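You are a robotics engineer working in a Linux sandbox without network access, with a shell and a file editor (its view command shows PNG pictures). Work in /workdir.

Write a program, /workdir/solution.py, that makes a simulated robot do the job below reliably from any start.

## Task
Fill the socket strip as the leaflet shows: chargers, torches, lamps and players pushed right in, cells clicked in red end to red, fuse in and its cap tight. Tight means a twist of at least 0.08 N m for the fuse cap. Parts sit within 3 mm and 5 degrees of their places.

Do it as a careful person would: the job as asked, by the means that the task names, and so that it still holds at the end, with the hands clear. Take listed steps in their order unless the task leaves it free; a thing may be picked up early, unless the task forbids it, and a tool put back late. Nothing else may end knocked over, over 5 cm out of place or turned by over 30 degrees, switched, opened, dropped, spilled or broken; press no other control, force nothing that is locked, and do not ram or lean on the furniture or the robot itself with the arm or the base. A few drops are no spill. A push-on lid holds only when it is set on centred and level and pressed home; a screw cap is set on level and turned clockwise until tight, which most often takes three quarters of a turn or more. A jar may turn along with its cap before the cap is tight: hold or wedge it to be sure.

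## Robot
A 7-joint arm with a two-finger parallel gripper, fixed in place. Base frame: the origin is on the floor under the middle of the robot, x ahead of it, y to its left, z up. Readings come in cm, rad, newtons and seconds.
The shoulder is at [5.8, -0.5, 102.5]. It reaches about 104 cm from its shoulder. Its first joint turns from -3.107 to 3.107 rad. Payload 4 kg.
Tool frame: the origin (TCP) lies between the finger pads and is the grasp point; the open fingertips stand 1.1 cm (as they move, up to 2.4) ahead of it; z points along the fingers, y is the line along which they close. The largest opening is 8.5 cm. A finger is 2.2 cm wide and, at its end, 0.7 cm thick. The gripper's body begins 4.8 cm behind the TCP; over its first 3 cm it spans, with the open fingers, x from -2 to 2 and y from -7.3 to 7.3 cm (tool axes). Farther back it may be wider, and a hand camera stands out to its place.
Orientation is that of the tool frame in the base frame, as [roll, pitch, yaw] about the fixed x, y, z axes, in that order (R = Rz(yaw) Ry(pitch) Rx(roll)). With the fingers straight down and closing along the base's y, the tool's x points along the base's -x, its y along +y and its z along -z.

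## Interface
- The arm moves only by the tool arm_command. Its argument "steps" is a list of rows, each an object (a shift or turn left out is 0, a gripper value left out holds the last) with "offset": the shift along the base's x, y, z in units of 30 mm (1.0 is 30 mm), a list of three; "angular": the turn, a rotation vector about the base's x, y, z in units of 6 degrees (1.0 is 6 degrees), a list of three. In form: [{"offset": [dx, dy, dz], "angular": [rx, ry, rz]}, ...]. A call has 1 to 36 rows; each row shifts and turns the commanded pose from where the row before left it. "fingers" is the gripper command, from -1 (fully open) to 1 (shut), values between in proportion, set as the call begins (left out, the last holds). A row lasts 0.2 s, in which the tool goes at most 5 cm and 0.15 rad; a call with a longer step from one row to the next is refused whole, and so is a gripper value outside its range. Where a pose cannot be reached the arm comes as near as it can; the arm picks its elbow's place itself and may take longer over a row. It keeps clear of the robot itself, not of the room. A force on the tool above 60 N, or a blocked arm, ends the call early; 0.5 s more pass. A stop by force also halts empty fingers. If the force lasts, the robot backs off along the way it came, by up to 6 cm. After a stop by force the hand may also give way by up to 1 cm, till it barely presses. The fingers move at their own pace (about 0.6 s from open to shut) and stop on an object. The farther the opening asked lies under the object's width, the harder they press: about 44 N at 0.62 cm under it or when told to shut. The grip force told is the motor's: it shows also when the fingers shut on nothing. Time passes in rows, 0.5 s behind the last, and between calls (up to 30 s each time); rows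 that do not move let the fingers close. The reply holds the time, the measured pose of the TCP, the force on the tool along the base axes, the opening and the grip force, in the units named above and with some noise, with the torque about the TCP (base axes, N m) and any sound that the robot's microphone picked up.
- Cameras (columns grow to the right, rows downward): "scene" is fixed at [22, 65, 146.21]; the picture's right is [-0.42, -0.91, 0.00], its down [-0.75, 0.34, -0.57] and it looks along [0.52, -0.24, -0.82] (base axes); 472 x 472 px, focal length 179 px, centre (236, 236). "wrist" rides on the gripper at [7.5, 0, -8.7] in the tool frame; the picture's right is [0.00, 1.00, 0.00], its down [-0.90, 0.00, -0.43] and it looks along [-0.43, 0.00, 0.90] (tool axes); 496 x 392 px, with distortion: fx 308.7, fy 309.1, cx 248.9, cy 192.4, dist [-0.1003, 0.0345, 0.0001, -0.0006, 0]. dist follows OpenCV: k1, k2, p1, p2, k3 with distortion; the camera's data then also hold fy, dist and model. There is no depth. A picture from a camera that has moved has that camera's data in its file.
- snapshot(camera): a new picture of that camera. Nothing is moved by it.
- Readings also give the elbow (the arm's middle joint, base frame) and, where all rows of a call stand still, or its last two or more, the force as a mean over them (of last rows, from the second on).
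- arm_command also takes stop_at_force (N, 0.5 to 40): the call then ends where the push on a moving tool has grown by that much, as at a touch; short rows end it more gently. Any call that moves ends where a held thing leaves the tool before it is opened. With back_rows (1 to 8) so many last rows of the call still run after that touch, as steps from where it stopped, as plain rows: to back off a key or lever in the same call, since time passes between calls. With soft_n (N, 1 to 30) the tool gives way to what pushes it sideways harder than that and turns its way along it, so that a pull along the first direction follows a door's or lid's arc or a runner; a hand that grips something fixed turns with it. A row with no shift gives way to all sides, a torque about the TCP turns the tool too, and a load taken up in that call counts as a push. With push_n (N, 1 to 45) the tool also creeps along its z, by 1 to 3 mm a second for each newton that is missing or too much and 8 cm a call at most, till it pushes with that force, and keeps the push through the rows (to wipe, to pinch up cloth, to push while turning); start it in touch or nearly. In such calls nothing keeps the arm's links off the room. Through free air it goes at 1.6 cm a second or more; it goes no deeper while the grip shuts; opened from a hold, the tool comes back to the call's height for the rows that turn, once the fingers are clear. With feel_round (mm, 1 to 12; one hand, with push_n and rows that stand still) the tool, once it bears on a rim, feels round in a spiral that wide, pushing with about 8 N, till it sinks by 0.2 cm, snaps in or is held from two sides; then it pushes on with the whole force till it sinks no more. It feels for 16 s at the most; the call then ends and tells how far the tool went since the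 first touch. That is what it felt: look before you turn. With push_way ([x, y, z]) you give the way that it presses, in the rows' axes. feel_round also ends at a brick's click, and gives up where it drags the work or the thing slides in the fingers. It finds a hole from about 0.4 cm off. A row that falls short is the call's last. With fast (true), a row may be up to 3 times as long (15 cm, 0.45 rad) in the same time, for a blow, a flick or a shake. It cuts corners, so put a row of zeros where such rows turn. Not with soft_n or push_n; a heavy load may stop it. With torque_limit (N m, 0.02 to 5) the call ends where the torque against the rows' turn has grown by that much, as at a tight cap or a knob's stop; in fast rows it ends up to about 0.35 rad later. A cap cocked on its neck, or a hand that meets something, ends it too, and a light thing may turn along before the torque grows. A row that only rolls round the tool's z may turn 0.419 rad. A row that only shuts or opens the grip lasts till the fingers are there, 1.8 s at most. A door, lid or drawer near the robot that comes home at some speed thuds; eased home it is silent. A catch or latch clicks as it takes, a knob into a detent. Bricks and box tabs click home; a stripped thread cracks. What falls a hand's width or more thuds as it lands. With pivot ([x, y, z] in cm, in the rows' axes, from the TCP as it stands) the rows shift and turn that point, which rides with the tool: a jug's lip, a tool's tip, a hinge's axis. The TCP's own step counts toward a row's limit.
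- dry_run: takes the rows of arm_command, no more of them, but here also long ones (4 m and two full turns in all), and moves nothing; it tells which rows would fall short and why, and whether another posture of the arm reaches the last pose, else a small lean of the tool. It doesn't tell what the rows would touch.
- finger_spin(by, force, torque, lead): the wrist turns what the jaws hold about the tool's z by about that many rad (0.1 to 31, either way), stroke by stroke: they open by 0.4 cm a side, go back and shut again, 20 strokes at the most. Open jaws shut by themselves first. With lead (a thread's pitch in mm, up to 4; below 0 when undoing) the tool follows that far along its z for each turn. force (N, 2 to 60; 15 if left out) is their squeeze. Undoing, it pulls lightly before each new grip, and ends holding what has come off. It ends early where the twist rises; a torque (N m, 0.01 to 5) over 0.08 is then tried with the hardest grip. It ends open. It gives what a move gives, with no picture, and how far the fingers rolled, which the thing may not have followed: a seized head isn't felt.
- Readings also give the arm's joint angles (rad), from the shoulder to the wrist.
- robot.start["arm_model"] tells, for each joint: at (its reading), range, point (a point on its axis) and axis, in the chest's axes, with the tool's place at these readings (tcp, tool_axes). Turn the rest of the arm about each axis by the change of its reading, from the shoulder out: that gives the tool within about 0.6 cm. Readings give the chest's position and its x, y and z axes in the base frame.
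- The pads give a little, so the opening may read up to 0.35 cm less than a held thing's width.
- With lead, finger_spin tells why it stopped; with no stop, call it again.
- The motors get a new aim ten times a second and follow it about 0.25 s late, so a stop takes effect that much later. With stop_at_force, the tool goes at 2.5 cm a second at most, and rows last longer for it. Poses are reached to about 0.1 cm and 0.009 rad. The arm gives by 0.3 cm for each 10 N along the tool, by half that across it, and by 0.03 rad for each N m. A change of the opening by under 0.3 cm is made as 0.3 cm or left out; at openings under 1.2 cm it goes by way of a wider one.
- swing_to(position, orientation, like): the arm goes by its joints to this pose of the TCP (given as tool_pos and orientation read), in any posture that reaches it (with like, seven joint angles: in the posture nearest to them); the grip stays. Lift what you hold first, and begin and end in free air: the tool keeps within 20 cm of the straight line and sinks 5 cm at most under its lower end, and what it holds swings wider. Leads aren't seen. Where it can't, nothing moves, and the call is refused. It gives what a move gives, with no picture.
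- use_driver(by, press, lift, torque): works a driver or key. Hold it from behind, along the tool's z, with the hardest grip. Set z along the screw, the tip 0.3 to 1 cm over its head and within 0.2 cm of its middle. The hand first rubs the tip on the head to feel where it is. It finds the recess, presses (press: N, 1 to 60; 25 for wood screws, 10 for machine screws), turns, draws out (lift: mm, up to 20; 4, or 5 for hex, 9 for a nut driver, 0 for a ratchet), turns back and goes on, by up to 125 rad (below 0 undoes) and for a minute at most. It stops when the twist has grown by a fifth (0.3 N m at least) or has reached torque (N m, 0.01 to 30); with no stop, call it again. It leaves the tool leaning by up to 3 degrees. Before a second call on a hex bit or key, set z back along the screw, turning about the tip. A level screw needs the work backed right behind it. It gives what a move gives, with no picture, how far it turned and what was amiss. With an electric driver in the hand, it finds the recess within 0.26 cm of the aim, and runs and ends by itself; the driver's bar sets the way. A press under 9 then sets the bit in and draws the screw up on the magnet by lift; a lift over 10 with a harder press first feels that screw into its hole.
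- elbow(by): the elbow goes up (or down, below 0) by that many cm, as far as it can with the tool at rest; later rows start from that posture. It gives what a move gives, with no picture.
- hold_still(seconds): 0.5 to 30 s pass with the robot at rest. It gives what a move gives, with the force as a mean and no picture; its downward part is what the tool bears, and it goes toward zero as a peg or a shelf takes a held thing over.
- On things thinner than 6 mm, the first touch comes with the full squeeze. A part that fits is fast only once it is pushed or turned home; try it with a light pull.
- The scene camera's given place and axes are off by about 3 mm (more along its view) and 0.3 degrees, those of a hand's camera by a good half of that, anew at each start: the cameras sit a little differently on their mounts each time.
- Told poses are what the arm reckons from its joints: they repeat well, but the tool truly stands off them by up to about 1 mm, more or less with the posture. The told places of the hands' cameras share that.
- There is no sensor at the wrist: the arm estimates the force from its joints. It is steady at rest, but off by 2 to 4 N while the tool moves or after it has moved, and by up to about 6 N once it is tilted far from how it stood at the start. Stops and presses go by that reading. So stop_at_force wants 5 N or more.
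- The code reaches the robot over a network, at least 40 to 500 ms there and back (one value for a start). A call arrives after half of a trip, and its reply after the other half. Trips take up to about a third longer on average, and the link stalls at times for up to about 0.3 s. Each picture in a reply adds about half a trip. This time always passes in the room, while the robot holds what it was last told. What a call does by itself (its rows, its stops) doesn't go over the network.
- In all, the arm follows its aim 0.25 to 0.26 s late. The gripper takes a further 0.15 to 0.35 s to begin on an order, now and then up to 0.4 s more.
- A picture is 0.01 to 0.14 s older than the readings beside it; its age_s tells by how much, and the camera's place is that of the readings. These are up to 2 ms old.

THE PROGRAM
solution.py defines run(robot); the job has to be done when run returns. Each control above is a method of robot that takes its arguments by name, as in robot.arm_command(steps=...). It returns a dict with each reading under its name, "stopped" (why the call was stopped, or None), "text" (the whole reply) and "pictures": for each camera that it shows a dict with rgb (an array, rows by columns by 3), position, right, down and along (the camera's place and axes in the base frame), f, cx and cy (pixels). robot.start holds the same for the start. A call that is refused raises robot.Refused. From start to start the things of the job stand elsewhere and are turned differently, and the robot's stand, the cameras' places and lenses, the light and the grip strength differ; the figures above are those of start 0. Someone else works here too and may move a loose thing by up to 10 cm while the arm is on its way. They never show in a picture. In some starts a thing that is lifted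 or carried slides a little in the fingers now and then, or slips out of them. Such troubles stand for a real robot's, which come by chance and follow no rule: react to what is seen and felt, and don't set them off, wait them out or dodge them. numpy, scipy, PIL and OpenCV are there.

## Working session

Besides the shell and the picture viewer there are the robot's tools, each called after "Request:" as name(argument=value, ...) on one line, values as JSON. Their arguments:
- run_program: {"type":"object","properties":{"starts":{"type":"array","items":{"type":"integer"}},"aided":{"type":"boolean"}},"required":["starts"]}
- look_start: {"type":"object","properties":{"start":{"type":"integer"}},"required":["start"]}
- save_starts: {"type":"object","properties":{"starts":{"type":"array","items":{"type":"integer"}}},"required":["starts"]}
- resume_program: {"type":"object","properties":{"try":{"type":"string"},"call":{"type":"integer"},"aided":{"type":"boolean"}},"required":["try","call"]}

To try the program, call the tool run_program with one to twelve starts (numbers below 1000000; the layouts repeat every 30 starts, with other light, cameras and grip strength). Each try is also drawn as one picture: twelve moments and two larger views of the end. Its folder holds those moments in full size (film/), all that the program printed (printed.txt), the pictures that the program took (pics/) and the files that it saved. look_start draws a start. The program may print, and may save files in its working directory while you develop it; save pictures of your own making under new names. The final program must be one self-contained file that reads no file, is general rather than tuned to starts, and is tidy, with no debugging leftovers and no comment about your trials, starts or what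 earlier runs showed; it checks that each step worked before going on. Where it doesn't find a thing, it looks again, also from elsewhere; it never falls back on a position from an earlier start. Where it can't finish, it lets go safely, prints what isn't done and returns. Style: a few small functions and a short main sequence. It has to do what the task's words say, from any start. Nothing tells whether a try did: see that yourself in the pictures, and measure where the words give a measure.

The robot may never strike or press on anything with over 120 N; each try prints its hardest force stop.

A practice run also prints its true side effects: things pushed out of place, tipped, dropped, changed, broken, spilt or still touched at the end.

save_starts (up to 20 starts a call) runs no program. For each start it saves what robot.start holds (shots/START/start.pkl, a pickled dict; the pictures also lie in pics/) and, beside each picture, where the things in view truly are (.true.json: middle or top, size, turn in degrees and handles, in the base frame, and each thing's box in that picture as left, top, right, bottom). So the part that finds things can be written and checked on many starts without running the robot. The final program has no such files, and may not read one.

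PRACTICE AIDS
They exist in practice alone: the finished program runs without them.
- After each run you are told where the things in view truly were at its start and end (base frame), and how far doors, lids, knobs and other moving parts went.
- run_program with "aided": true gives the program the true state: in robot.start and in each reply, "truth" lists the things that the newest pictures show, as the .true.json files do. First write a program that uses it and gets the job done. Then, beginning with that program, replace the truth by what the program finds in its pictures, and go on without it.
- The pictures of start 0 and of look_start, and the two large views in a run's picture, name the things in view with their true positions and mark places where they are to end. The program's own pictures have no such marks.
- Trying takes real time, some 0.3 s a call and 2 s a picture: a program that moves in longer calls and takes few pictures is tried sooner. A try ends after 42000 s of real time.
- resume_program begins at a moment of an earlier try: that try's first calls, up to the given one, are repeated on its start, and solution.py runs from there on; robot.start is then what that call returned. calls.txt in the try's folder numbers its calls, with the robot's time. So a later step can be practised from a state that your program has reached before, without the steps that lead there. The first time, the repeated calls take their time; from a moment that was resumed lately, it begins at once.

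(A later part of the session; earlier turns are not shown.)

```bash
cd /workdir && cat src/c_vision* src/cb_bench*
```

```text
# ---------------------------------------------------------------- the height map

MAP_CORNER, MAP_SIZE, MAP_STEP = np.array([-50.0, -22.0]), (1050, 540), 0.1


def map_cells(points):
    cells = ((points[..., :2] - np.float32(MAP_CORNER)) / MAP_STEP + 0.5).astype(np.int32)
    return np.clip(cells[..., 0], 0, MAP_SIZE[0] - 1), np.clip(cells[..., 1], 0, MAP_SIZE[1] - 1)


def pile(heights, shape, at, tones=None):
    """Raises the height map to the top of the shape; notes in 'tones' how bright it is from above."""
    for (colour, corners), planes in zip(shape.solids, np.split(shape.planes @ inverse(at), shape.first[1:])):
        i, j = map_cells(apply(at, corners))
        patch = np.s_[i.min():i.max() + 1, j.min():j.max() + 1]
        x, y = (np.float32(np.mgrid[patch]).T * MAP_STEP + MAP_CORNER).T
        top, bottom = np.full(x.shape, np.inf), np.full(x.shape, -np.inf)
        for a, b, c, d in planes:
            level = -(a * x + b * y + d) / np.copysign(max(abs(c), 1e-4), c)
            np.minimum(top, level, out=top) if not np.signbit(c) else np.maximum(bottom, level, out=bottom)
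        higher = (top > bottom) & (top > heights[patch])
        heights[patch][higher] = top[higher]
        if tones is not None:
            tones[patch][higher] = COLOURS[colour][0][0]
    return heights


def padded(heights, margin):
    size = 2 * int(round(margin / MAP_STEP)) + 1
    return cv2.dilate(heights, cv2.getStructuringElement(cv2.MORPH_ELLIPSE, (size, size))) + margin


def in_sight(points, eye, heights):
    """Whether the line from each point to the eye stays over the height map."""
    line = points[..., None, :] + unit(eye - points)[..., None, :] * np.geomspace(0.3, 12, 20)[:, None]
    return (line[..., 2] + 0.1 > heights[map_cells(line)]).all(-1)


# ---------------------------------------------------------------- seeing

# A colour runs from its lit to its shaded tint, with a spread. A tint is (brightness, red over green,
# green over blue), in logarithms and relative to the white of the strip.
COLOURS = {
    "white": ((0.15, -0.02, -0.04), (-0.6, 0.06, 0.15), 0.05), "grey": ((-0.3, -0.04, -0.08), (-1.15, 0.08, 0.22), 0.05),
    "black": ((-1.0, -0.04, -0.08), (-1.9, 0.12, 0.22), 0.06), "hole": ((-1.15, 0.0, 0.0), (-2.2, 0.16, 0.3), 0.1),
    "steel": ((0.1, -0.06, -0.12), (-0.85, 0.15, 0.25), 0.09), "brass": ((-0.45, 0.2, 0.95), (-1.4, 0.33, 1.05), 0.16),
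    "brown": ((-0.45, 0.2, 0.22), (-1.4, 0.3, 0.45), 0.06), "wood": ((-0.2, 0.08, 0.15), (-1.6, 0.16, 0.35), 0.06),
    "teal": ((-0.6, -0.88, -0.09), (-1.45, -0.5, 0.2), 0.14), "purple": ((-0.6, 0.26, -0.68), (-1.35, 0.34, -0.3), 0.1),
    "red": ((-0.45, 0.88, -0.03), (-1.25, 1.0, 0.25), 0.13), "green": ((-0.7, -0.75, 0.5), (-1.35, -0.5, 0.7), 0.13),
    "blue": ((-0.55, -0.35, -0.68), (-1.2, -0.12, -0.2), 0.1), "pink": ((-0.1, 0.52, -0.34), (-1.05, 0.53, 0.06), 0.09),
    "orange": ((-0.4, 0.57, 0.72), (-1.15, 0.63, 0.78), 0.11), "yellow": ((-0.3, 0.16, 1.35), (-1.0, 0.23, 1.45), 0.15),
    "table": ((-0.4, 0.1, 0.08), (-1.8, 0.16, 0.2), 0.05), "wall": ((-0.35, 0.2, 0.7), (-1.0, 0.25, 0.85), 0.07)}
TINT_CORNER, TINT_STEP, TINT_SIZE = np.array([-2.8, -1.3, -1.1]), np.array([0.1, 0.03, 0.05]), (36, 92, 64)
DIRECTIONS = sphere(260)
SKIN_POINTS, EDGE_POINTS, BORDER = 64, 72, 24


def colour_table():
    """For each colour and each tint: how sure it is that the tint is this colour and not the background."""
    tints, likeness = np.indices(TINT_SIZE).reshape(3, -1).T * TINT_STEP + TINT_CORNER, {}
    for name, (lit, shaded, scatter) in COLOURS.items():
        scale = np.array([0.25, scatter, 1.7 * scatter])
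        offset, run = (tints - lit) / scale, np.subtract(shaded, lit) / scale
        offset -= np.outer(np.clip(offset @ run / (run @ run), 0, 1), run)
        likeness[name] = (1 + (offset ** 2).sum(1) / 8) ** -5
    background = 0.03 + 0.7 * likeness["table"] + 0.4 * likeness["wood"] + 0.5 * likeness["wall"]
    return np.float32([own / (own + background) for own in likeness.values()])


COLOUR_TABLE = colour_table()


def colour_numbers(shape):
    return np.array([list(COLOURS).index(colour) for colour, _ in shape.solids])


class View:
    """A picture without its lens distortion. Its camera's 'pose' is in the bench frame."""

    def __init__(self, picture):
        rows, columns = picture["rgb"].shape[:2]
        lens = np.array([[picture["f"], 0, picture["cx"]], [0, picture.get("fy", picture["f"]), picture["cy"]], [0, 0, 1]])
        self.lens = lens + np.outer([BORDER, BORDER, 0], Z)
        x, y = cv2.initUndistortRectifyMap(lens, np.array(picture.get("dist", [0] * 5), float), None, self.lens,
                                           (columns + 2 * BORDER, rows + 2 * BORDER), cv2.CV_32FC1)
        self.rgb = cv2.remap(np.float32(picture["rgb"]), x, y, cv2.INTER_CUBIC, borderMode=cv2.BORDER_REPLICATE).clip(0)
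        self.free = np.uint8((x > 2) & (y > 2) & (x < columns - 3) & (y < rows - 3))
        self.free[[0, -1]] = self.free[:, [0, -1]] = 0
        axes = np.column_stack([picture["right"], picture["down"], picture["along"]])
        self.pose = self.told = pose(picture["position"], Rotation.from_matrix(axes).as_matrix())

    def balance(self, white):
        logs = np.log(cv2.GaussianBlur(self.rgb, (0, 0), 0.6) / np.float32(white) + 0.04)
        tints = logs @ np.float32([[1 / 3, 1, 0], [1 / 3, -1, 1], [1 / 3, 0, -1]])
        cells = np.round((tints - TINT_CORNER) / TINT_STEP).astype(int)
        self.codes = np.ravel_multi_index(np.moveaxis(cells, -1, 0), TINT_SIZE, mode="clip").astype(np.int32)
        self.tints = tints * np.float32([1, 1, 0.7])
        self.roots = np.sqrt(self.rgb / np.float32(white))

    def cover(self, shape, at, margin):
        """Marks what the shape hides, and a margin of pixels round it, as not free."""
        for solid in (apply(inverse(self.pose) @ at, points) for _, points in shape.solids):
            rays = (solid / np.maximum(solid[:, 2:], 0.5)) @ self.lens.T
            rim = cv2.convexHull(np.int32(rays[:, :2].round()))
            cv2.fillConvexPoly(self.free, rim, 0)
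            cv2.polylines(self.free, [rim], True, 0, 2 * margin)

    def project(self, points):
        rays = apply(np.float32(self.lens @ inverse(self.pose)[:3]), points)
        return rays[..., :2] / np.maximum(rays[..., 2:], 1e-3)

    def pixels(self, spots):
        """Indices into the flattened picture; spots outside it fall on its rim, which is never free."""
        rows, columns = self.free.shape
        return (np.clip(spots[..., 1] + 0.5, 0, rows - 1).astype(np.int32) * columns
                + np.clip(spots[..., 0] + 0.5, 0, columns - 1).astype(np.int32))

    def shows(self, points):
        return self.free.take(self.pixels(self.project(points))) > 0


@lru_cache(maxsize=None)
def template(shape, direction):
    """What the shape shows from one of the DIRECTIONS: skin and edge points, the edges' sides, the colours."""
    eye = shape.middle + DIRECTIONS[direction] * 25
    skin, facing, skin_solid = shape.faces(eye)
    edge, _, side, edge_solid = shape.outline(eye)
    i, j = spread(facing, SKIN_POINTS)[0], spread(np.ones(len(edge)), EDGE_POINTS)[0]
    sides = np.vstack([0 * skin[i], -side[j], side[j]])
    colours = colour_numbers(shape)[np.concatenate([skin_solid[i], edge_solid[j]])]
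    return np.float32(np.vstack([skin[i], edge[j], edge[j]])), np.float32(sides), colours


def agreement(shape, poses, views, step=0.13, heights=None):
    """From 0 to 1 for each pose: the shape's colours are where they should be, and change across its edges."""
    sums, counts, edges = np.zeros((2, len(poses))), np.zeros((2, len(poses))), np.s_[:, SKIN_POINTS:]
    for view in views:
        eyes = np.einsum("nji,nj->ni", poses[:, :3, :3], view.pose[:3, 3] - poses[:, :3, 3]) - shape.middle
        used, which = np.unique((np.float32(eyes) @ np.float32(DIRECTIONS.T)).argmax(1), return_inverse=True)
        points, sides, colours = (np.array(column) for column in zip(*(template(shape, d) for d in used)))
        points = apply(np.float32(poses), (points + step * sides)[which])
        pixels = view.pixels(view.project(points))
        inner, outer = pixels[:, :-EDGE_POINTS], pixels[:, -EDGE_POINTS:]
        match = COLOUR_TABLE[colours[which], view.codes.take(inner)]
        tints = view.tints.reshape(-1, 3)
        contrast = tints.take(inner[edges], 0) - tints.take(outer, 0)
        contrast = np.einsum("nmk,nmk->nm", contrast, contrast)
        match[edges] = (0.25 + 0.75 * match[edges]) * contrast / (contrast + 0.04)
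        weight = view.free.take(inner) * (20 / np.linalg.norm(eyes, axis=1, keepdims=True))
        if heights is not None:
            weight *= in_sight(points[:, :-EDGE_POINTS], view.pose[:3, 3], heights)
        sums += np.add.reduceat(match * weight, [0, SKIN_POINTS], axis=1).T
        counts += np.add.reduceat(weight, [0, SKIN_POINTS], axis=1).T
    return np.sqrt(((sums + 2) / (counts + 10)).prod(0))


def edge_misses(shape, at, view, reach, heights):
    """The shape's edges against the nearest edges in the picture: for each point its place, the pixels
    that it should move, and the pixels that it moves by for each cm along the bench's axes."""
    eye = view.pose[:3, 3]
    points, along, side, solid = shape.outline(apply(inverse(at), eye))
    points, along, side = apply(at, points), along @ at[:3, :3].T, side @ at[:3, :3].T
    spots = view.project(points)
    across = unit(view.project(points + 0.01 * along) - spots)[:, ::-1] * [1, -1]
    gain = np.stack([((view.project(points + 0.01 * axis) - spots) * across).sum(1) * 100 for axis in (X, Y, Z)], 1)
    outward = np.sign((gain * side).sum(1, keepdims=True))
    steps = np.arange(-reach - 2, reach + 2.01, 0.25)
    lines = np.float32(spots[:, None] + (across * outward)[:, None] * steps[:, None])
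    pixels = view.pixels(lines)
    keep = view.free.take(pixels).all(1) & (True if heights is None else in_sight(points, eye, heights))
    if not keep.any():
        return np.zeros((0, 3)), np.zeros(0), np.zeros((0, 3))
    profile = cv2.remap(view.roots, lines[keep], None, cv2.INTER_CUBIC)
    slope = np.linalg.norm(profile[:, 4:] - profile[:, :-4], axis=2)
    before, here, after = slope[:, 5:-7], slope[:, 6:-6], slope[:, 7:-5]
    own = COLOUR_TABLE[colour_numbers(shape)[solid[keep], None], view.codes.take(pixels[keep])]
    polarity = 0.3 + own[:, :-16] * (1 - 0.5 * own[:, 16:])
    merit = ((here >= before) & (here >= after) & (here > 0.025)) * np.minimum(here, 0.15) * polarity
    best = np.arange(len(merit)), (merit * np.exp(-0.5 * (steps[8:-8] / reach) ** 2)).argmax(1)
    bend = np.maximum(2 * here[best] - before[best] - after[best], 1e-6)
    misses = steps[8:-8][best[1]] + 0.125 * (after[best] - before[best]) / bend
    found = merit[best] > 0
    return points[keep][found], misses[found], (gain * outward)[keep][found]


def twist_rows(points, gain, centre):
    return np.hstack([gain, np.cross(points - centre, gain)])


def robust_solve(rows, misses, scale, stiffness, drift):
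    """The change that fits most of the misses, held back by a prior from which we have already drifted."""
    change = np.zeros(rows.shape[1])
    for width in (3 * scale, 2 * scale, scale, scale, scale):
        weighted = rows.T / (1 + ((misses - rows @ change) / width) ** 2) ** 2 / (1 + scale ** 2)
        change = np.linalg.solve(weighted @ rows + stiffness, weighted @ misses - stiffness @ drift)
    return change


def leeway(shift, degrees, axes=np.eye(3)):
    """The stiffness of a prior that leaves so much play along and about the axes."""
    both = np.kron(np.eye(2), axes)
    return both @ np.diag(np.concatenate([np.ones(3) * shift, np.ones(3) * degrees * DEG]) ** -2.0) @ both.T


def refine(shape, at, views, stiffness, heights=None, reaches=(4, 3, 2, 1.5)):
    """The pose nearby at which the shape's edges lie on those in the pictures."""
    drift = np.zeros(6)
    for reach in reaches:
        points, misses, gain = map(np.concatenate, zip(*(edge_misses(shape, at, v, reach, heights) for v in views)))
        change = robust_solve(twist_rows(points, gain, apply(at, shape.middle)), misses, 0.4 * reach, stiffness, drift)
        at, drift = nudged(at, shape.middle, change), drift + change
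    return at


def distinct(shape, poses, scores, count, apart):
    """The best of the poses, no two of them with all corners nearer to each other than 'apart'."""
    probes, chosen, scores = apply(poses, shape.middle + np.diag(np.ptp(shape.corners, axis=0) / 2)), [], scores.copy()
    while len(chosen) < count and scores.max() > 0:
        chosen.append(scores.argmax())
        scores[np.linalg.norm(probes - probes[chosen[-1]], axis=2).max(1) < apart] = 0
    return poses[chosen]


def climb(shape, poses, views, play, rng, axes=np.eye(3)):
    """Moves each pose by shrinking random steps to where it agrees best with the pictures."""
    blur = min(0.35, 0.3 * np.ptp(shape.corners, axis=0).min())
    for share in np.geomspace(1, 0.2, 8):
        changes = rng.normal(size=(len(poses), 40, 6)) * play * share @ np.kron(np.eye(2), axes.T)
        changes[:, 0] = 0
        tries = nudged(poses[:, None], shape.middle, changes).reshape(-1, 4, 4)
        scores = agreement(shape, tries, views, max(0.13, blur * share ** 0.6)).reshape(len(poses), -1)
        weights = np.exp((scores - scores.max(1, keepdims=True)) / (0.3 * scores.std(1, keepdims=True) + 1e-6))
        poses = nudged(poses, shape.middle, np.einsum("nm,nmk->nk", weights / weights.sum(1, keepdims=True), changes))
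    return poses


def coloured_spots(colour, size, views, heights, count):
    """Places over the height map round which all views show the colour."""
    grid = np.float32(np.moveaxis(np.mgrid[WALL_X:50:0.7, TABLE_FRONT:19:0.7, 0.8:12:1.2], 0, -1))
    total, seen = np.zeros(grid.shape[:3]), np.full(grid.shape[:3], 0.3)
    for view in views:
        match = COLOUR_TABLE[list(COLOURS).index(colour)].take(view.codes)
        blur = 0.3 * size * view.lens[0, 0] / view.pose[2, 3]
        match = cv2.GaussianBlur(match, (0, 0), blur) - 0.6 * cv2.GaussianBlur(match, (0, 0), 2.5 * blur)
        pixels = view.pixels(view.project(grid))
        total += match.take(pixels) * view.free.take(pixels)
        seen += view.free.take(pixels)
    over = grid[..., 2] - padded(heights, 0.3)[map_cells(grid)]
    scores, spots = total / seen * ((over > 0) & (over < 7)), []
    while len(spots) < count and scores.max() > 0.06:
        spots.append(grid[np.unravel_index(scores.argmax(), scores.shape)])
        scores[np.linalg.norm(grid[..., :2] - spots[-1][:2], axis=-1) < 1 + 0.7 * size] = 0
    return spots


def at_rest(shape, poses, heights, ground):
    """From 0 to 1 for each pose: the shape neither floats over the ground nor is sunk in the heights."""
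    points = apply(np.float32(poses), np.float32(shape.surface(shape.radius / 3)))
    cells = map_cells(points)
    floating = (points[..., 2] - ground[cells]).min(1).clip(0)
    return np.exp(-floating / 3) * (points[..., 2] > heights[cells] - 0.3).mean(1)


def nearest_views(views, point):
    return sorted((v for v in views if v.shows(point)), key=lambda v: np.linalg.norm(v.pose[:3, 3] - point))[:3]


def search(kind, spots, views, heights, rng):
    """Resting poses near the spots that agree with the pictures, each behind its agreement."""
    shape, seeds, ground, results = kind.shape, [], padded(heights, 0.5), []
    for spot in spots:
        near = nearest_views(views, spot)
        poses = spun(Z, rng.uniform(0, 360, 1500)) @ kind.rests[rng.integers(len(kind.rests), size=1500)]
        poses[:, :2, 3] += spot[:2] - apply(poses, kind.anchor)[:, :2] + rng.normal(size=(1500, 2)) * (0.2 + 0.15 * kind.size)
        poses[:, 2, 3] += rng.uniform(0, 1.2, 1500) + rng.choice([0, 0, max(ground[map_cells(spot)] - 1.2, 0)], 1500)
        scores = agreement(shape, poses, near, 0.35) * at_rest(shape, poses, heights, ground)
        seeds.append((scores.max(), distinct(shape, poses, scores, 10, 0.5 * shape.radius), near))
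    for first, poses, near in sorted(seeds, key=lambda seed: -seed[0])[:3]:
        if len(poses) and all(first > 0.6 * score for score, _ in results):
            poses = climb(shape, poses, near, np.array([0.4, 0.4, 0.4, 0.16, 0.16, 0.2]), rng)
            poses = distinct(shape, poses, agreement(shape, poses, near, heights=heights), 4, 0.5)
            poses = np.array([refine(shape, at, near, leeway(0.3, 8), heights) for at in poses])
            results += zip(agreement(shape, poses, near, heights=heights) * at_rest(shape, poses, heights, ground), poses)
    return results


def locate(kind, likely, views, heights, rng):
    """The part's pose and its agreement with the pictures; of the likely poses, less is asked."""
    shape = kind.shape
    results = search(kind, coloured_spots(kind.colour, kind.size, views, heights, 6), views, heights, rng)
    for at in likely:
        near = nearest_views(views, apply(at, shape.middle))
        if near and agreement(shape, at[None], near, 0.3, heights)[0] > 0.3:
            at = refine(shape, at, near, leeway(0.06, 1), heights)
            results.append((1.1 * agreement(shape, at[None], near, heights=heights)[0], at))
    return max(results, key=lambda result: result[0], default=(0, None))


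# ---------------------------------------------------------------- finding the bench

@lru_cache(maxsize=None)
def bench_pattern(spacing):
    """Points on and round the strip and the stands, and how bright they are."""
    heights, tones = np.zeros(MAP_SIZE, np.float32), np.full(MAP_SIZE, -1.0, np.float32)
    for shape in (STANDS, STRIP):
        pile(heights, shape, np.eye(4), tones)
    points = np.moveaxis(np.mgrid[-33:35:spacing, -14.6:17:spacing, 0:1], 0, -1).reshape(-1, 3)
    points = points[abs(points[:, 1]) > 2.5]
    points[:, 2] = padded(heights, 0.2)[map_cells(points)] - 0.2
    return np.float32(points), cv2.GaussianBlur(tones, (0, 0), 0.4 * spacing / MAP_STEP)[map_cells(points)]


def bench_likeness(benches, view, spacing):
    """How well the brightness in the picture follows the bench's pattern, for each pose of the bench."""
    points, tones = bench_pattern(spacing)
    blur = 0.4 * spacing * view.lens[0, 0] / (view.pose[2, 3] - TABLE_HEIGHT)
    light, scores = cv2.GaussianBlur(np.sqrt(view.rgb[..., 2]), (0, 0), blur), []
    light -= 0.8 * cv2.GaussianBlur(light, (0, 0), blur * 12 / spacing)
    for chunk in np.array_split(np.float32(benches), len(benches) // 1000 + 1):
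        pixels = view.pixels(view.project(apply(chunk, points)))
        free = np.float32(view.free.take(pixels))
        seen, wanted = ((values - (values * free).sum(1, keepdims=True) / (free.sum(1, keepdims=True) + 1e-6)) * free
                        for values in (light.take(pixels), tones))
        scores.append((seen * wanted).mean(1) / np.sqrt((seen ** 2).mean(1) + 0.1) / tones.std())
    return np.concatenate(scores)


def likely_bench(view, rng):
    """Where the view, posed in the base frame, looks most like a bench that faces the robot, and how much."""
    around, away, askew = np.mgrid[-180:180:2.5, 35:85:2.0, -48:49:6.0].reshape(3, -1)
    benches = spun(Z, around) @ pose(np.outer(away, Y) + TABLE_HEIGHT * Z) @ spun(Z, askew)
    scores = bench_likeness(benches, view, 2.0)
    for play, spacing in ((1.3, 1.5), (1.0, 1.0), (0.5, 1.0), (0.2, 0.5), (0.08, 0.5)):
        changes = nudged(np.eye(4), np.zeros(3), rng.normal(size=(20, 40, 6)) * play * [3, 0.8, 0, 0, 0, 0.025])
        benches = (benches[np.argsort(-scores)[:20], None] @ changes).reshape(-1, 4, 4)
        scores = bench_likeness(benches, view, spacing)
    return benches[scores.argmax()], scores.max()


def strip_white(view):
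    points = np.moveaxis(np.mgrid[-18:22:0.5, STRIP_Y - 1.5:STRIP_Y + 2.5:0.5, STRIP_TOP:5], 0, -1).reshape(-1, 3)
    return np.median(view.rgb.reshape(-1, 3)[view.pixels(view.project(points[view.shows(points)]))], axis=0)


def calibrated(views, bench, mount):
    """The bench's pose and the camera's true seat on its mount that bring the strip's edges onto those in the
    views, and the share of the edges that then fit."""
    stiffness, drift = np.zeros((12, 12)), np.zeros(12)
    stiffness[:6, :6], stiffness[6:, 6:] = leeway(1.0, np.array([0.02, 0.02, 2])), leeway(0.2, 0.3)
    for reach in (8, 6, 4, 3, 2, 1.5, 1.5):
        rows, misses = [], []
        for view in views:
            view.pose = inverse(bench) @ view.told @ mount
            points, miss, gain = edge_misses(STRIP if reach > 3 else STRIP_MARKS, np.eye(4), view, reach, None)
            own = twist_rows(points, gain, view.pose[:3, 3]) @ np.kron(np.eye(2), view.pose[:3, :3])
            rows.append(np.hstack([twist_rows(points, gain, np.zeros(3)), -own]))
            misses.append(miss)
        change = robust_solve(np.vstack(rows), np.concatenate(misses), 0.4 * reach, stiffness, drift)
        bench, mount = (p @ nudged(np.eye(4), np.zeros(3), c) for p, c in ((bench, change[:6]), (mount, change[6:])))
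        drift += change
    for view in views:
        view.pose = inverse(bench) @ view.told @ mount
    return bench, mount, (abs(np.concatenate(misses)) < 0.6).mean()
```

```bash
cd /workdir && cat src/d_arm* src/e_plan*
```

```text
# ---------------------------------------------------------------- the arm

DOWN, OPEN, TOUCH = spun(X, 180), 8.5, 6


def heading(tools):
    """The yaw in degrees of a tool that points more or less down."""
    return np.degrees(np.arctan2(tools[..., 1, 0] + tools[..., 0, 1], tools[..., 0, 0] - tools[..., 1, 1]))


class Linkage:
    """The arm's joints, in the base frame."""

    def __init__(self, start):
        model = start["arm_model"]
        chest = pose(start["chest position"], np.array(start["chest axes"]).T)
        points, self.range = apply(chest, [*model["point"], model["tcp"]]), np.array(model["range"])
        self.shoulder = np.append(points[0, :2], points[1, 2])
        chain = [self.shoulder, points[3], points[5], points[7]]
        self.upper, self.lower, self.hand = np.linalg.norm(np.diff(chain, axis=0), axis=1)

    def to_wrist(self, tools):
        """From the shoulder to the wrist's centre."""
        return tools[..., :3, 3] - self.hand * tools[..., :3, 2] - self.shoulder

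    def within_reach(self, tools):
        """The poses, drawn level toward the shoulder as far as they are out of reach."""
        wrist, longest = self.to_wrist(tools), abs(self.upper + self.lower * np.exp(0.22j))
        excess = np.linalg.norm(wrist[..., :2], axis=-1, keepdims=True) - np.sqrt(longest ** 2 - wrist[..., 2:] ** 2)
        return pose(-unit(wrist * [1, 1, 0]) * excess.clip(0)) @ tools

    def roll(self, tools):
        """In degrees: the arm's direction, and how far the hand is turned from it."""
        x, y, _ = np.moveaxis(self.to_wrist(tools), -1, 0)
        direction = np.degrees(np.arctan2(y, x))
        return direction, (heading(tools) - direction + 180) % 360 - 180

    def postures(self, tools):
        """The elbow-up joint angles for tool poses, and how many rad they keep from their limits."""
        x, y, z = np.moveaxis(self.to_wrist(tools), -1, 0)
        span = np.sqrt(x * x + y * y + z * z)
        elbow = np.arccos(np.clip((span ** 2 - self.upper ** 2 - self.lower ** 2) / (2 * self.upper * self.lower), -1, 1))
        lift = np.arctan2(np.hypot(x, y), z) - np.arctan2(self.lower * np.sin(elbow), self.upper + self.lower * np.cos(elbow))
        swing = np.arctan2(y, x)
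        wrist = (spun(Y, -(lift + elbow) / DEG) @ spun(Z, -swing / DEG) @ tools @ spun(Z, 180))[..., :3, :3]
        sign = np.where(wrist[..., 0, 2] < -0.3 * abs(wrist[..., 1, 2]), -1, 1)
        joints = np.stack([swing, lift, 0 * lift, elbow, -np.arctan2(sign * wrist[..., 1, 2], sign * wrist[..., 0, 2]),
                           sign * np.arccos(np.clip(wrist[..., 2, 2], -1, 1)),
                           -np.arctan2(sign * wrist[..., 2, 1], -sign * wrist[..., 2, 0])], axis=-1)
        slack = np.minimum(joints - self.range[:, 0], self.range[:, 1] - joints)
        slack[..., 3] = np.minimum(slack[..., 3], elbow - 0.25)
        return joints, slack.min(-1)


def between(start, goal, step):
    """Evenly spaced poses that lead from one pose to another, the first left out."""
    shift, twist = goal[:3, 3] - start[:3, 3], turn_vector(goal[:3, :3] @ start[:3, :3].T)
    count = int(np.ceil(max(np.linalg.norm(shift) / step, np.linalg.norm(twist) / 0.12, 1)))
    shares = np.arange(1, count + 1)[:, None] / count
    return pose(start[:3, 3] + shares * shift, turn(shares * twist) @ start[:3, :3])


class Setback(Exception):
    """A step did not go as planned."""


class Arm:
    """Moves the tool. Its poses are in the bench frame."""

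    def __init__(self, robot):
        self.robot, self.reply, self.link = robot, robot.start, Linkage(robot.start)
        self.bench, self.commanded, self.heard = np.eye(4), self.told(), ""

    def told(self):
        return pose(self.reply["tool_pos"], Rotation.from_euler("xyz", self.reply["orientation"]).as_matrix())

    @property
    def tool(self):
        return inverse(self.bench) @ self.told()

    @property
    def aim(self):
        return inverse(self.bench) @ self.commanded

    @property
    def width(self):
        return self.reply["width"]

    @property
    def out_of_reach(self):
        return any("reach" in key for key in self.reply) or "reach" in str(self.reply["stopped"])

    def within_reach(self, tools):
        return inverse(self.bench) @ self.link.within_reach(self.bench @ tools)

    def call(self, control, goal, **arguments):
        """Runs one of the robot's controls; tells whether the tool got to the goal, a pose in the base frame."""
        try:
            self.reply = control(**arguments)
        except self.robot.Refused as refusal:
            raise Setback(f"the robot refused a move ({refusal})") from None
        self.heard += str(self.reply.get("heard", ""))
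        there = goal is not None and not self.reply["stopped"] and not self.out_of_reach
        self.commanded = goal if there else self.told()
        return there

    def follow(self, poses, **options):
        """Leads the tool through the poses; tells whether it got to the last."""
        for part in np.array_split(self.link.within_reach(self.bench @ poses), (len(poses) + 35) // 36):
            path = np.concatenate([self.commanded[None], part])
            twists = turn_vector(path[1:, :3, :3] @ np.swapaxes(path[:-1, :3, :3], 1, 2))
            rows = [{"offset": (shift / 3).tolist(), "angular": (twist / DEG / 6).tolist()}
                    for shift, twist in zip(np.diff(path[:, :3, 3], axis=0), twists)]
            if not self.call(self.robot.arm_command, part[-1], steps=rows, **options):
                return False
        return True

    def move(self, goal, step=2.5, **options):
        return self.follow(between(self.aim, goal, step), **options)

    def lower(self, goal, gently):
        """Goes straight to the goal and stops at a touch. Before the slow last stretch it corrects its aim."""
        back = (self.aim - goal)[:3, 3]
        near = pose(unit(back) * np.clip(np.linalg.norm(back) - 0.7, 0, gently)) @ goal
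        if not self.follow(np.concatenate([between(self.aim, near, 0.5), [near]]), stop_at_force=TOUCH):
            return False
        self.commanded = self.told()
        return self.follow(np.concatenate([between(self.aim, near, 0.5), between(near, goal, 0.17)]), stop_at_force=TOUCH)

    def swing(self, goal):
        goal = self.link.within_reach(self.bench @ goal)
        return self.call(self.robot.swing_to, goal, position=goal[:3, 3].tolist(), like=self.link.postures(goal)[0].tolist(),
                         orientation=Rotation.from_matrix(goal[:3, :3]).as_euler("xyz").tolist())

    def grip(self, width):
        self.follow(self.aim[None], fingers=float(np.clip(1 - 2 * width / OPEN, -1, 1)))

    def press(self, force, play):
        """Feels round for the hole, so many mm wide, and pushes straight down; tells whether it felt it."""
        self.call(self.robot.arm_command, None, steps=[{}] * 3, push_n=force, feel_round=play, push_way=[0, 0, -1])
        return "sank" in str(self.reply["stopped"])


# ---------------------------------------------------------------- planning

GAP, EXTRA_MOVE, STROKE = 0.35, 7, 6
FURNITURE = pile(pile(np.zeros(MAP_SIZE, np.float32), STANDS, np.eye(4)), STRIP, np.eye(4))
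MAP_X, MAP_Y = np.float32(np.moveaxis(np.moveaxis(np.indices(MAP_SIZE), 0, -1) * MAP_STEP + MAP_CORNER, -1, 0))
KEEP_OUT = np.float32(np.maximum(2 * (MAP_Y - LEAFLET_Y), 1.9 * (MAP_X > NEIGHBOURS_X)))
HAND = np.float32(np.vstack([WRIST.surface(2.0)] + [fingers(width).surface(1.3) for width in (0.6, 4.5, OPEN)]))
HAND_HULL = HAND[ConvexHull(HAND).vertices]
VIEW_TURNS = np.array([spun(Z, yaw) @ spun(X, roll) @ spun(Y, pitch) @ DOWN for yaw, roll, pitch
                       in product(range(0, 360, 15), range(-40, 41, 10), range(-40, 41, 10))])


@lru_cache(maxsize=None)
def hand_points(width):
    """Points on the fingers as they close on a part of this width, and on the rest of the hand."""
    shut, apart = fingers(width), fingers(width + 2 * GAP)
    ends, base = np.vstack([shut.surface(0.6), apart.surface(0.45)]), finger_reach(width) - 3.6
    rest = apart.surface(1.0)
    return np.float32(ends[ends[:, 2] > base]), np.float32(np.vstack([rest[rest[:, 2] < base], WRIST.surface(1.6)]))


def room(tools, points, *maps):
    """For each height map and each pose of the tool: how far the points that it carries stay over the map."""
    rows = [np.zeros((len(maps), 0))]
    for first in range(0, len(tools), 200):
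        carried = apply(np.float32(tools[first:first + 200]), points)
        cells = np.ravel_multi_index(map_cells(carried), MAP_SIZE)
        rows.append([(carried[..., 2] - heights.take(cells)).min(1) for heights in maps])
    return np.hstack(rows)


def way_out(tool):
    """The direction nearest to straight up in which the fingers can leave a part."""
    return unit(Z - tool[:3, 1] * tool[2, 1])


def hover(tool, way, points, heights):
    """The first pose from the tool's along the way at which the points are well clear."""
    poses = pose(np.outer(np.arange(2, 22, 0.5), way)) @ tool
    return poses[np.argmax(room(poses, points, padded(heights, 1.3))[0] > 0)]


def wall_room(tools):
    return tools[:, 0, 3] + (tools[:, 0, :3] @ HAND_HULL.T).min(1) - WALL_X


def posture_costs(arm, tools):
    """Infinite out of reach or at the wall; rising near the joints' limits and for an awkward wrist."""
    (joints, slack), (_, roll) = arm.link.postures(arm.bench @ tools), arm.link.roll(arm.bench @ tools)
    costs = 8 * (0.25 - slack).clip(0) + (roll / 105) ** 2 + 0.5 * joints[:, 4] ** 2 + 5 * (0.35 - joints[:, 5]).clip(0, 0.6)
    return np.where((slack > 0.02) & (abs(roll) < 155) & (wall_room(tools) > 0), costs, np.inf)


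class Planner:
    """Weighs the ways of taking a part and putting it down among the obstacles."""

    def __init__(self, arm, kind, heights, holding=False):
        self.arm, self.kind, self.heights, self.leniency = arm, kind, heights, 7 * holding
        self.maps = [padded(heights, margin) for margin in ((0, 0.2, 0.3, 1.3) if holding else (0.08, 0.25, 0.5, 1.3))]

    def costs(self, tools, widths, lean):
        """The cost of each pose of the hand round a part; infinite where it leans too far, is out of reach or collides."""
        leans, slants = np.degrees(np.arccos(-tools[:, 2, 2].clip(-1, 1))), np.degrees(np.arcsin(abs(tools[:, 2, 1]).clip(0, 1)))
        costs = np.where((leans < lean + self.leniency) & (slants < 33 + self.leniency), 5 * (leans / lean) ** 2 + (slants / 15) ** 2, np.inf)
        i = np.flatnonzero(costs < np.inf)
        costs[i] += np.maximum(posture_costs(self.arm, tools[i]), posture_costs(self.arm, raised(tools[i], 7)))
        for width in np.unique(widths):
            for points, maps, penalties in zip(hand_points(width), (self.maps[:3], self.maps[2:]), ((np.inf, 3, 1), (np.inf, 1.5))):
                i = np.flatnonzero((costs < np.inf) & (widths == width))
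                costs[i] += np.where(room(tools[i], points, *maps).T < 0, penalties, 0).sum(1)
        return costs

    def holds(self, at, grasps, widths, final):
        """The tool's poses and their costs, by twin and by grasp, for the part at a pose."""
        tools = at @ self.kind.twins[:, None] @ grasps
        costs = self.costs(tools.reshape(-1, 4, 4), np.tile(widths, len(tools)), self.kind.lean if final else 63)
        costs = costs.reshape(tools.shape[:2])
        if final and self.kind is KINDS["cap"]:
            costs = np.max([np.roll(costs, step, 0) for step in range(STROKE + 1)], 0)
        return tools, costs

    def free_seats(self):
        loose = padded(np.float32(self.heights > FURNITURE), 0.6) - 0.6
        points = np.float32(self.kind.shape.surface(0.7))
        return [seat for seat in self.kind.seats if not loose[map_cells(apply(seat, points))].any()]

    def table_places(self, rests):
        """Poses on the bare table, at the spots that are farthest from everything else."""
        bare = (self.heights == 0) & (MAP_Y > TABLE_FRONT + 0.5) & (MAP_X > WALL_X + 2)
        space = cv2.distanceTransform(np.uint8(bare), cv2.DIST_L2, 5) * MAP_STEP
        left, places, shape = space * (MAP_Y < 10), [], self.kind.shape
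        for _ in range(10):
            x, y = MAP_X.flat[left.argmax()], MAP_Y.flat[left.argmax()]
            left[np.hypot(MAP_X - x, MAP_Y - y) < 5] = 0
            for yaw, rest in product(range(0, 360, 45), rests):
                at = pose([x, y, 0]) @ spun(Z, yaw) @ pose(-apply(rest, shape.middle) * [1, 1, 0]) @ rest
                if space[map_cells(apply(at, shape.surface(0.7)))].min() > 1.0:
                    places.append(at)
        return places

    def way_station(self, at, in_hand, width):
        """Where to put a held part down for a new grasp: in a seat, on the table, or at last just as it is held."""
        as_held = raised(at, -apply(at, self.kind.shape.corners)[:, 2].min())
        for places in (self.free_seats(), self.table_places(self.kind.lying), self.table_places([as_held])):
            costs = [self.holds(place, inverse(in_hand)[None], [width], False)[1].min() for place in places]
            if min(costs, default=np.inf) < np.inf:
                return places[np.argmin(costs)]
        raise Setback("there is no room to put it down")

    def first_move(self, at, goal, whim):
        """The tool's pose and the part's width at the grasp, and where to put the part: at its goal or, if no one
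        grasp serves for that, at a place on the way. 'whim' draws extra costs, so that a retry may differ."""
        grasps, widths, own = self.kind.grasps
        tools, taking = self.holds(at, grasps, widths, False)
        own = own + whim(len(own))
        onward, places = self.holds(goal, grasps, widths, True)[1].min(0), np.tile(goal, (len(own), 1, 1))
        taking, tools = taking.min(0) + own, tools[taking.argmin(0), np.arange(len(own))]
        for layer, stages in enumerate((self.free_seats, lambda: self.table_places(self.kind.lying))):
            if (taking + onward).min() < taking.min() + EXTRA_MOVE * (layer + 1.5) or taking.min() == np.inf:
                break
            stages = [(stage, self.holds(stage, grasps, widths, False)[1].min(0)) for stage in stages()]
            for _ in range(layer + 1):
                for stage, costs, rest in [(stage, costs, (costs + own + onward).min()) for stage, costs in stages]:
                    total = costs + rest + EXTRA_MOVE + whim(1)
                    places[total < onward], onward = stage, np.minimum(total, onward)
        best = (taking + onward).argmin()
        if taking[best] + onward[best] == np.inf:
            raise Setback("there is no way to take it")
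        return tools[best], widths[best], places[best]


def vantage(arm, points, distance, wanted, heights, screens, other):
    """The tool's pose from which the camera sees the points best: about as far off and as turned as wanted, and not
    along the same line as the other view."""
    target, shares = points.mean(0), np.array([1, 1.2, 1.45])
    tools = pose(target) @ VIEW_TURNS @ pose(-apply(CAMERA, np.outer(shares * distance, Z)))[:, None]
    costs = ((swing_angle(tools, wanted) / 25) ** 2 + 6 * (shares[:, None] - 1)).ravel()
    tools = tools.reshape(-1, 4, 4)
    eyes = (tools @ CAMERA)[:, :3, 3]
    costs += posture_costs(arm, tools)
    if other is not None:
        costs += ((35 - angle(eyes - target, other.pose[:3, 3] - target)).clip(0) / 8) ** 2
    i = np.argsort(costs)[:500]
    hidden = 1 - in_sight(points, eyes[i, None], screens).mean(1)
    costs = np.where(room(tools[i], HAND, padded(heights, 1.8))[0] > 0, costs[i] + 12 * hidden, np.inf)
    if costs.min() == np.inf:
        raise Setback("there is no place to look from")
    return tools[i[costs.argmin()]]


def glide(arm, goal):
    """Poses from the tool's to the goal, both included; the hand turns the way that its wrist allows."""
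    ends = np.array([arm.aim, goal])
    yaws = heading(ends)
    leans = turn_vector((ends @ inverse(spun(Z, yaws) @ DOWN))[:, :3, :3])
    yaws[1] = yaws[0] + np.diff(arm.link.roll(arm.bench @ ends)).sum()
    twist = np.ptp(yaws) * DEG + np.linalg.norm(leans[1] - leans[0])
    count = int(max(np.linalg.norm((goal - arm.aim)[:3, 3]) / 2, twist / 0.11)) + 2
    return pose(np.linspace(*ends[:, :3, 3], count), turn(np.linspace(*leans, count))) @ spun(Z, np.linspace(*yaws, count)) @ DOWN


def ridge(needs):
    """The lowest profile over the needs and their neighbours that rises once and falls once."""
    needs = maximum_filter1d(needs.clip(0), 3)
    return np.minimum(np.maximum.accumulate(needs), np.maximum.accumulate(needs[::-1])[::-1])


def route(arm, goal, points, heights):
    """Poses that lead the tool to the goal: off the wall, within reach, and no higher than clears everything."""
    path, clear = glide(arm, goal), padded(heights, 1.25)
    for _ in range(3):
        path[:, 0, 3] += ridge(-wall_room(path))
        path = arm.within_reach(path)
        path[:, 2, 3] += ridge(-room(path, points, clear)[0])
    return np.concatenate([between(a, b, 2.6) for a, b in zip([arm.aim, *path], [*path, goal]) if not np.allclose(a, b)] + [[goal]])
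```

```bash
cd /workdir && cat src/f_work*
```

```text
# ---------------------------------------------------------------- the work

FOUND, STILL_THERE, TIGHT, PATIENCE = 0.35, 0.3, 0.3, 8


class Part:
    """A part of the job. Its goals are pairs of a pose and the part that has to be in first, if any."""

    def __init__(self, name, kind, goals):
        self.name, self.kind, self.goals = name, KINDS[kind], goals
        self.pose, self.home, self.done, self.setbacks = None, None, False, 0

    @property
    def middle(self):
        return apply(self.pose, self.kind.shape.middle)

    def toppled(self):
        return self.pose is None or angle(self.pose[:3, 2], Z) > 12


class Workcell:
    """The arm, its camera and the parts on the bench."""

    def __init__(self, robot, parts):
        self.robot, self.arm, self.parts, self.rng = robot, Arm(robot), parts, np.random.default_rng(0)
        self.camera_shift = pose((self.arm.told() @ CAMERA)[:3, 3] - robot.start["pictures"]["wrist"]["position"])
        self.mount, self.white, self.unknown_height = np.eye(4), None, 9
        self.held = self.in_hand = self.held_width = None

    # ---- moving and looking

    def ground(self, *without):
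        heights = FURNITURE.copy()
        for part in self.parts:
            if part.pose is not None and part is not self.held and part not in without:
                pile(heights, part.kind.shape, part.pose)
        return heights

    def obstacles(self, *without):
        return np.maximum(np.maximum(self.ground(*without), KEEP_OUT), self.unknown_height)

    def carried_points(self):
        if not self.held:
            return HAND
        return np.vstack([*hand_points(self.held_width), np.float32(apply(self.in_hand, self.held.kind.shape.surface(0.7)))])

    def steer(self, goal):
        """Leads the hand through free air; tells whether its joints let it get there."""
        there = self.arm.follow(route(self.arm, goal, self.carried_points(), self.obstacles()))
        if self.arm.reply["stopped"] and not self.arm.out_of_reach:
            raise Setback(f"the arm was stopped on its way ({self.arm.reply['stopped']})")
        return there

    def travel(self, goal):
        """Takes the hand to the goal; if need be the arm changes its posture high over the bench."""
        if not self.steer(goal):
            first, second = (pose([np.clip(p[0, 3], -12, 12), -5, 30], p[:3, :3]) for p in (self.arm.aim, goal))
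            self.steer(first)
            if not (self.arm.swing(second) and self.steer(goal)):
                raise Setback("the arm cannot get there")

    def look(self):
        view = View(self.robot.snapshot(camera="wrist")["pictures"]["wrist"])
        view.told = self.camera_shift @ view.told
        view.pose, view.tool = (inverse(self.arm.bench) @ view.told @ end for end in (self.mount, inverse(CAMERA)))
        for shape in (fingers(round(self.arm.width, 1)), PALM):
            view.cover(shape, view.tool, 9 if self.white is None else 4)
        view.balance(strip_white(view) if self.white is None else self.white)
        return view

    def look_at(self, points, distance, wanted, other=None, without=()):
        self.travel(vantage(self.arm, points, distance, wanted, self.obstacles(), self.ground(*without), other))
        return self.look()

    # ---- finding things

    def find_bench(self):
        """Looks down from high up where the scene camera suggests, and then to both sides, till the strip is found."""
        guess, _ = likely_bench(View(self.robot.start["pictures"]["scene"]), self.rng)
        for aside in (0, -30, 30, -60, 60, -90, 90):
            self.arm.bench = spun(Z, np.degrees(np.arctan2(-guess[0, 3], guess[1, 3])) + aside) @ pose([0, 60, TABLE_HEIGHT])
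            with suppress(Setback):
                for height in (46, 38):
                    self.arm.swing(pose([0, -3, height]) @ spun(X, 180) @ inverse(CAMERA))
                    view = self.look()
                    view.pose = view.told
                    self.arm.bench, likeness = likely_bench(view, self.rng)
                    if likeness < 0.3:
                        raise Setback("the strip is not in view")
                return self.calibrate([self.look()])
        raise Setback("the socket strip was not found")

    def calibrate(self, views):
        """Looks at the strip from several sides, to learn where it is and how the camera sits on the hand."""
        for x, yaw, pitch in ((-14, 90, 25), (-10, 170, -10), (8, 90, -10), (4, 10, -10)):
            views.append(self.look_at(np.array([[x, STRIP_Y, STRIP_TOP]]), 24, spun(Z, yaw) @ spun(Y, -pitch) @ DOWN))
        bench, mount, fit = calibrated(views, self.arm.bench, np.eye(4))
        if fit < 0.4:
            raise Setback("the strip does not look as it should")
        self.arm.bench, self.mount, self.white = bench, mount, np.median([strip_white(view) for view in views], axis=0)

    def survey(self):
        """Looks along the whole bench and finds all parts that are not in yet."""
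        self.unknown_height = 9
        views = [self.look_at(np.array([[x, -8, 0]]), 37, spun(Z, 90) @ spun(Y, -pitch) @ DOWN)
                 for x, pitch in zip(np.linspace(-30, 33, 8), (30, 10) * 4)]
        wanted = [part for part in self.parts if not part.done]
        for part in sorted(wanted, key=lambda part: (part.pose is None, -part.kind.shape.radius)):
            self.find(part, views)
        self.unknown_height = 0

    def find(self, part, views):
        ground, middle = self.ground(part), part.kind.shape.middle
        likely = [seat for seat in part.kind.seats if ground[map_cells(apply(seat, middle))] < apply(seat, middle)[2]]
        score, at = locate(part.kind, likely + [part.pose] * (part.pose is not None), views, ground, self.rng)
        part.pose = part.kind.levelled(at) if score > FOUND else None
        part.home = part.pose if part.home is None else part.home
        return score

    def examine(self, part):
        """Takes two close looks at the part; if it is not where it was, searches the bench for it."""
        for attempt in range(4):
            if part.pose is None or attempt == 1:
                self.survey()
            if part.pose is not None:
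                points, before, views = apply(part.pose, part.kind.shape.skin[0][::8]), part.middle, []
                upright = spun(Z, np.clip(heading(self.arm.aim), 30, 150)) @ DOWN
                for roll in (20, -20):
                    views.append(self.look_at(points, 19, upright @ spun(X, roll), views[0] if views else None, [part]))
                self.find(part, views)
                if part.pose is not None and np.linalg.norm(part.middle - before) < 2:
                    return
        raise Setback("it was not found")

    # ---- handling things

    def pick(self, part, tool, width):
        self.travel(hover(tool, way_out(tool), HAND, self.obstacles()))
        if agreement(part.kind.shape, part.pose[None], [self.look()], heights=self.ground(part))[0] < STILL_THERE:
            raise Setback("it has been moved")
        self.arm.grip(width + 2 * GAP)
        if not (self.arm.lower(tool, 1.0) or self.arm.lower(tool, 1.0) or self.short_of(tool) < 0.25):
            raise Setback("the fingers met something on their way down")
        self.arm.grip(0)
        if not -0.5 < self.arm.width - width < 0.3:
            raise Setback(f"the fingers closed to {self.arm.width} cm, not {width} cm")
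        off = (inverse(tool) @ self.arm.tool)[:3, 3] * [1, 0, 1]
        self.held, self.in_hand, self.held_width = part, pose(-off) @ inverse(tool) @ part.pose, width
        self.lift()

    def lift(self):
        self.check_hold()
        self.arm.move(hover(self.arm.aim, Z, self.carried_points(), self.obstacles()), 0.8)
        self.check_hold()

    def check_hold(self):
        if self.arm.width < max(self.held_width - 0.9, 0.2) or "left the tool" in str(self.arm.reply["stopped"]):
            raise Setback("it slipped out of the fingers")

    def let_go(self):
        """Opens the fingers a little, draws them off, and opens them wide."""
        if self.held:
            self.held.pose = self.arm.tool @ self.in_hand
        self.arm.grip(min(self.arm.width + 2 * GAP + 0.2, OPEN))
        self.held = None
        self.arm.move(hover(self.arm.aim, way_out(self.arm.aim), HAND, self.obstacles()), 1.0)
        self.arm.grip(OPEN)

    def see_hold(self):
        """Measures how the part sits in the fingers: much as it did, unless the picture clearly says that it slid."""
        view, shape = self.look(), self.held.kind.shape
        at, axes = view.tool @ self.in_hand, view.tool[:3, :3]
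        starts = [at, *climb(shape, np.tile(at, (4, 1, 1)), [view], np.array([0.4, 0, 0.4, 0, 0.15, 0]), self.rng, axes)]
        plays = [leeway(np.array([slide, 0.015, slide]), np.array([0.4, tip, 0.4]), axes) for slide, tip in [(0.08, 0.7)] + [(0.15, 3)] * 4]
        fits = np.array([refine(shape, start, [view], play, reaches=(7, 5, 3, 2)) for start, play in zip(starts, plays)])
        scores = agreement(shape, fits, [view], 0.08) * [1.08, 1, 1, 1, 1]
        self.in_hand = inverse(view.tool) @ fits[scores.argmax()]
        return scores.max()

    def carry(self, place, final):
        """Brings the held part over the place; gives the tool's pose with the part there."""
        planner = Planner(self.arm, self.held.kind, self.obstacles(), holding=True)
        for _ in range(3):
            tools, costs = planner.holds(place, inverse(self.in_hand)[None], [self.held_width], final)
            if costs.min() == np.inf:
                raise Setback("it cannot be put there as it is held")
            best = (costs + swing_angle(tools, self.arm.aim) / 120).argmin()
            over = hover(tools[best, 0], Z, self.carried_points(), planner.heights)
            self.travel(over)
            self.check_hold()
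            self.see_hold()
            tool = place @ self.held.kind.twins[best] @ inverse(self.in_hand)
            if np.linalg.norm((tool - over)[:2, 3]) < 0.4 and swing_angle(tool, over) < 6:
                break
        self.arm.move(raised(tool, over[2, 3] - tool[2, 3]))
        return tool

    def short_of(self, tool):
        return self.arm.tool[2, 3] - tool[2, 3]

    def put(self, place, final):
        """Lowers the held part into its place; at its goal it is clicked in or screwed on."""
        part, tool = self.held, self.carry(place, final)
        self.arm.heard = ""
        self.arm.lower(tool, 2.8)
        self.check_hold()
        if final and part.kind.push:
            if "snap" not in self.arm.heard:
                self.arm.press(part.kind.push, 4)
            if "snap" not in self.arm.heard:
                raise Setback("it did not click in")
        elif final and part.kind is KINDS["cap"]:
            if not self.arm.press(8, 2) or self.short_of(tool) > 0.4:
                raise Setback("it did not go onto its thread")
            self.screw_on()
        elif self.short_of(tool) > 0.45:
            self.arm.press(8, 3)
            if self.short_of(tool) > 0.45:
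                raise Setback("it did not go down into its place")
        self.check_hold()
        self.let_go()
        if final:
            part.pose, part.done = place, True

    def screw_on(self):
        """Turns the cap clockwise, stroke by stroke, till two strokes running end at the torque."""
        axis, start, turned, stops = pose([HOLDER_X, STRIP_Y, 0]), self.arm.aim, 0.0, 0
        while True:
            steps = np.linspace(0, 15 * STROKE, 24)[1:]
            stroke = pose(np.outer(turned + steps, -Z * PITCH / 360)) @ axis @ spun(Z, -steps) @ inverse(axis) @ start
            stops = 0 if self.arm.follow(stroke, torque_limit=TIGHT) else stops + 1
            self.check_hold()
            gone = swing_angle(self.arm.tool, start)
            turned += gone
            if stops == 2:
                return
            if turned > 4 * 360:
                raise Setback("it does not get tight")
            self.arm.grip(self.held_width + 2 * GAP)
            back = np.linspace(-gone, 0, int(gone / 7) + 2)
            self.arm.follow(raised(axis @ spun(Z, back) @ inverse(axis) @ start, -turned * PITCH / 360))
            self.arm.grip(0)

    # ---- the steps

    def goals(self, part):
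        """The goals that are ready for the part, those first that lie on the side of the strip where it lay on the tray."""
        done = {other.name: other.pose for other in self.parts if other.done}
        free = [at for at, host in part.goals if host in (None, *done) and not any(at is taken for taken in done.values())]
        side = 0 if part.home is None else part.home[1, 3] - SHELF_Y
        return sorted(free, key=lambda at: side * (STRIP_Y - at[1, 3]))

    def advance(self, part):
        """Takes the part to its goal or, if no one grasp serves for that, to a place on the way."""
        self.examine(part)
        goals, planner = self.goals(part), Planner(self.arm, part.kind, self.obstacles(part))
        tool, width, place = planner.first_move(part.pose, goals[0], lambda count: 2 * part.setbacks * self.rng.random(count))
        self.pick(part, tool, width)
        final = np.allclose(place, goals[0])
        for place in (goals[:1] * 2 + goals[::-1] + goals[:1] if final else [place] * 2):
            try:
                return self.put(place, final)
            except Setback as setback:
                print(f"{part.name}: {setback}")
                self.lift()
        part.setbacks += 1
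        planner = Planner(self.arm, part.kind, self.obstacles(), holding=True)
        self.put(planner.way_station(self.arm.tool @ self.in_hand, self.in_hand, self.held_width), False)

    def fit(self, step):
        """Works through the parts of a step, those that stand upright first, and starts a part over after a setback."""
        for _ in range(PATIENCE * len(step)):
            left = [part for part in step if not part.done and part.setbacks < PATIENCE and self.goals(part)]
            if not left:
                return
            part = min(left, key=lambda part: part.setbacks + part.toppled())
            try:
                self.advance(part)
            except Setback as setback:
                print(f"{part.name}: {setback}")
                self.let_go()
                part.pose, part.setbacks = None, part.setbacks + 1
                self.survey()


def leaflet():
    """The parts, step by step."""
    sockets = {colour: pose([x, STRIP_Y, STRIP_TOP]) for colour, x in zip(CHARGER_ORDER, SOCKET_X)}
    ports = {colour: [(sockets[host] @ pose([x, 0, CHARGER_TOP + PLUG_SHOWING]), f"{host} charger")]
             for host in PORTS for colour, x in zip(PORTS[host], PORT_X)}
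    bays = [(sockets[host] @ pose([0, y, BAY_FLOOR + 0.72]) @ ON_X, f"{host} charger") for host in ("teal", "purple") for y in BAY_Y]
    gadgets = (("blue player", "red torch", "green lamp"), ("pink player", "orange lamp", "yellow torch"))
    return [[Part("fuse", "fuse", [(pose([HOLDER_X, STRIP_Y, 3.15]), None)])],
            [Part("fuse cap", "cap", [(pose([HOLDER_X, STRIP_Y, 4.3]), "fuse")])],
            [Part(f"{colour} charger", colour, [(sockets[colour], None)]) for colour in CHARGER_ORDER],
            [Part(f"cell {number}", "cell", bays) for number in (1, 2, 3, 4)],
            *([Part(name, name.split()[0], ports[name.split()[0]]) for name in names] for names in gadgets)]


def run(robot):
    steps = leaflet()
    cell = Workcell(robot, [part for step in steps for part in step])
    try:
        cell.find_bench()
        cell.survey()
        for step in steps:
            cell.fit(step)
        cell.travel(pose([0, -5, 30]) @ spun(Z, 90) @ DOWN)
    except Setback as setback:
        print(f"Stopped: {setback}")
    missing = [part.name for part in cell.parts if not part.done]
    print(f"Not done: {', '.join(missing)}." if missing else "All parts are in.")
```

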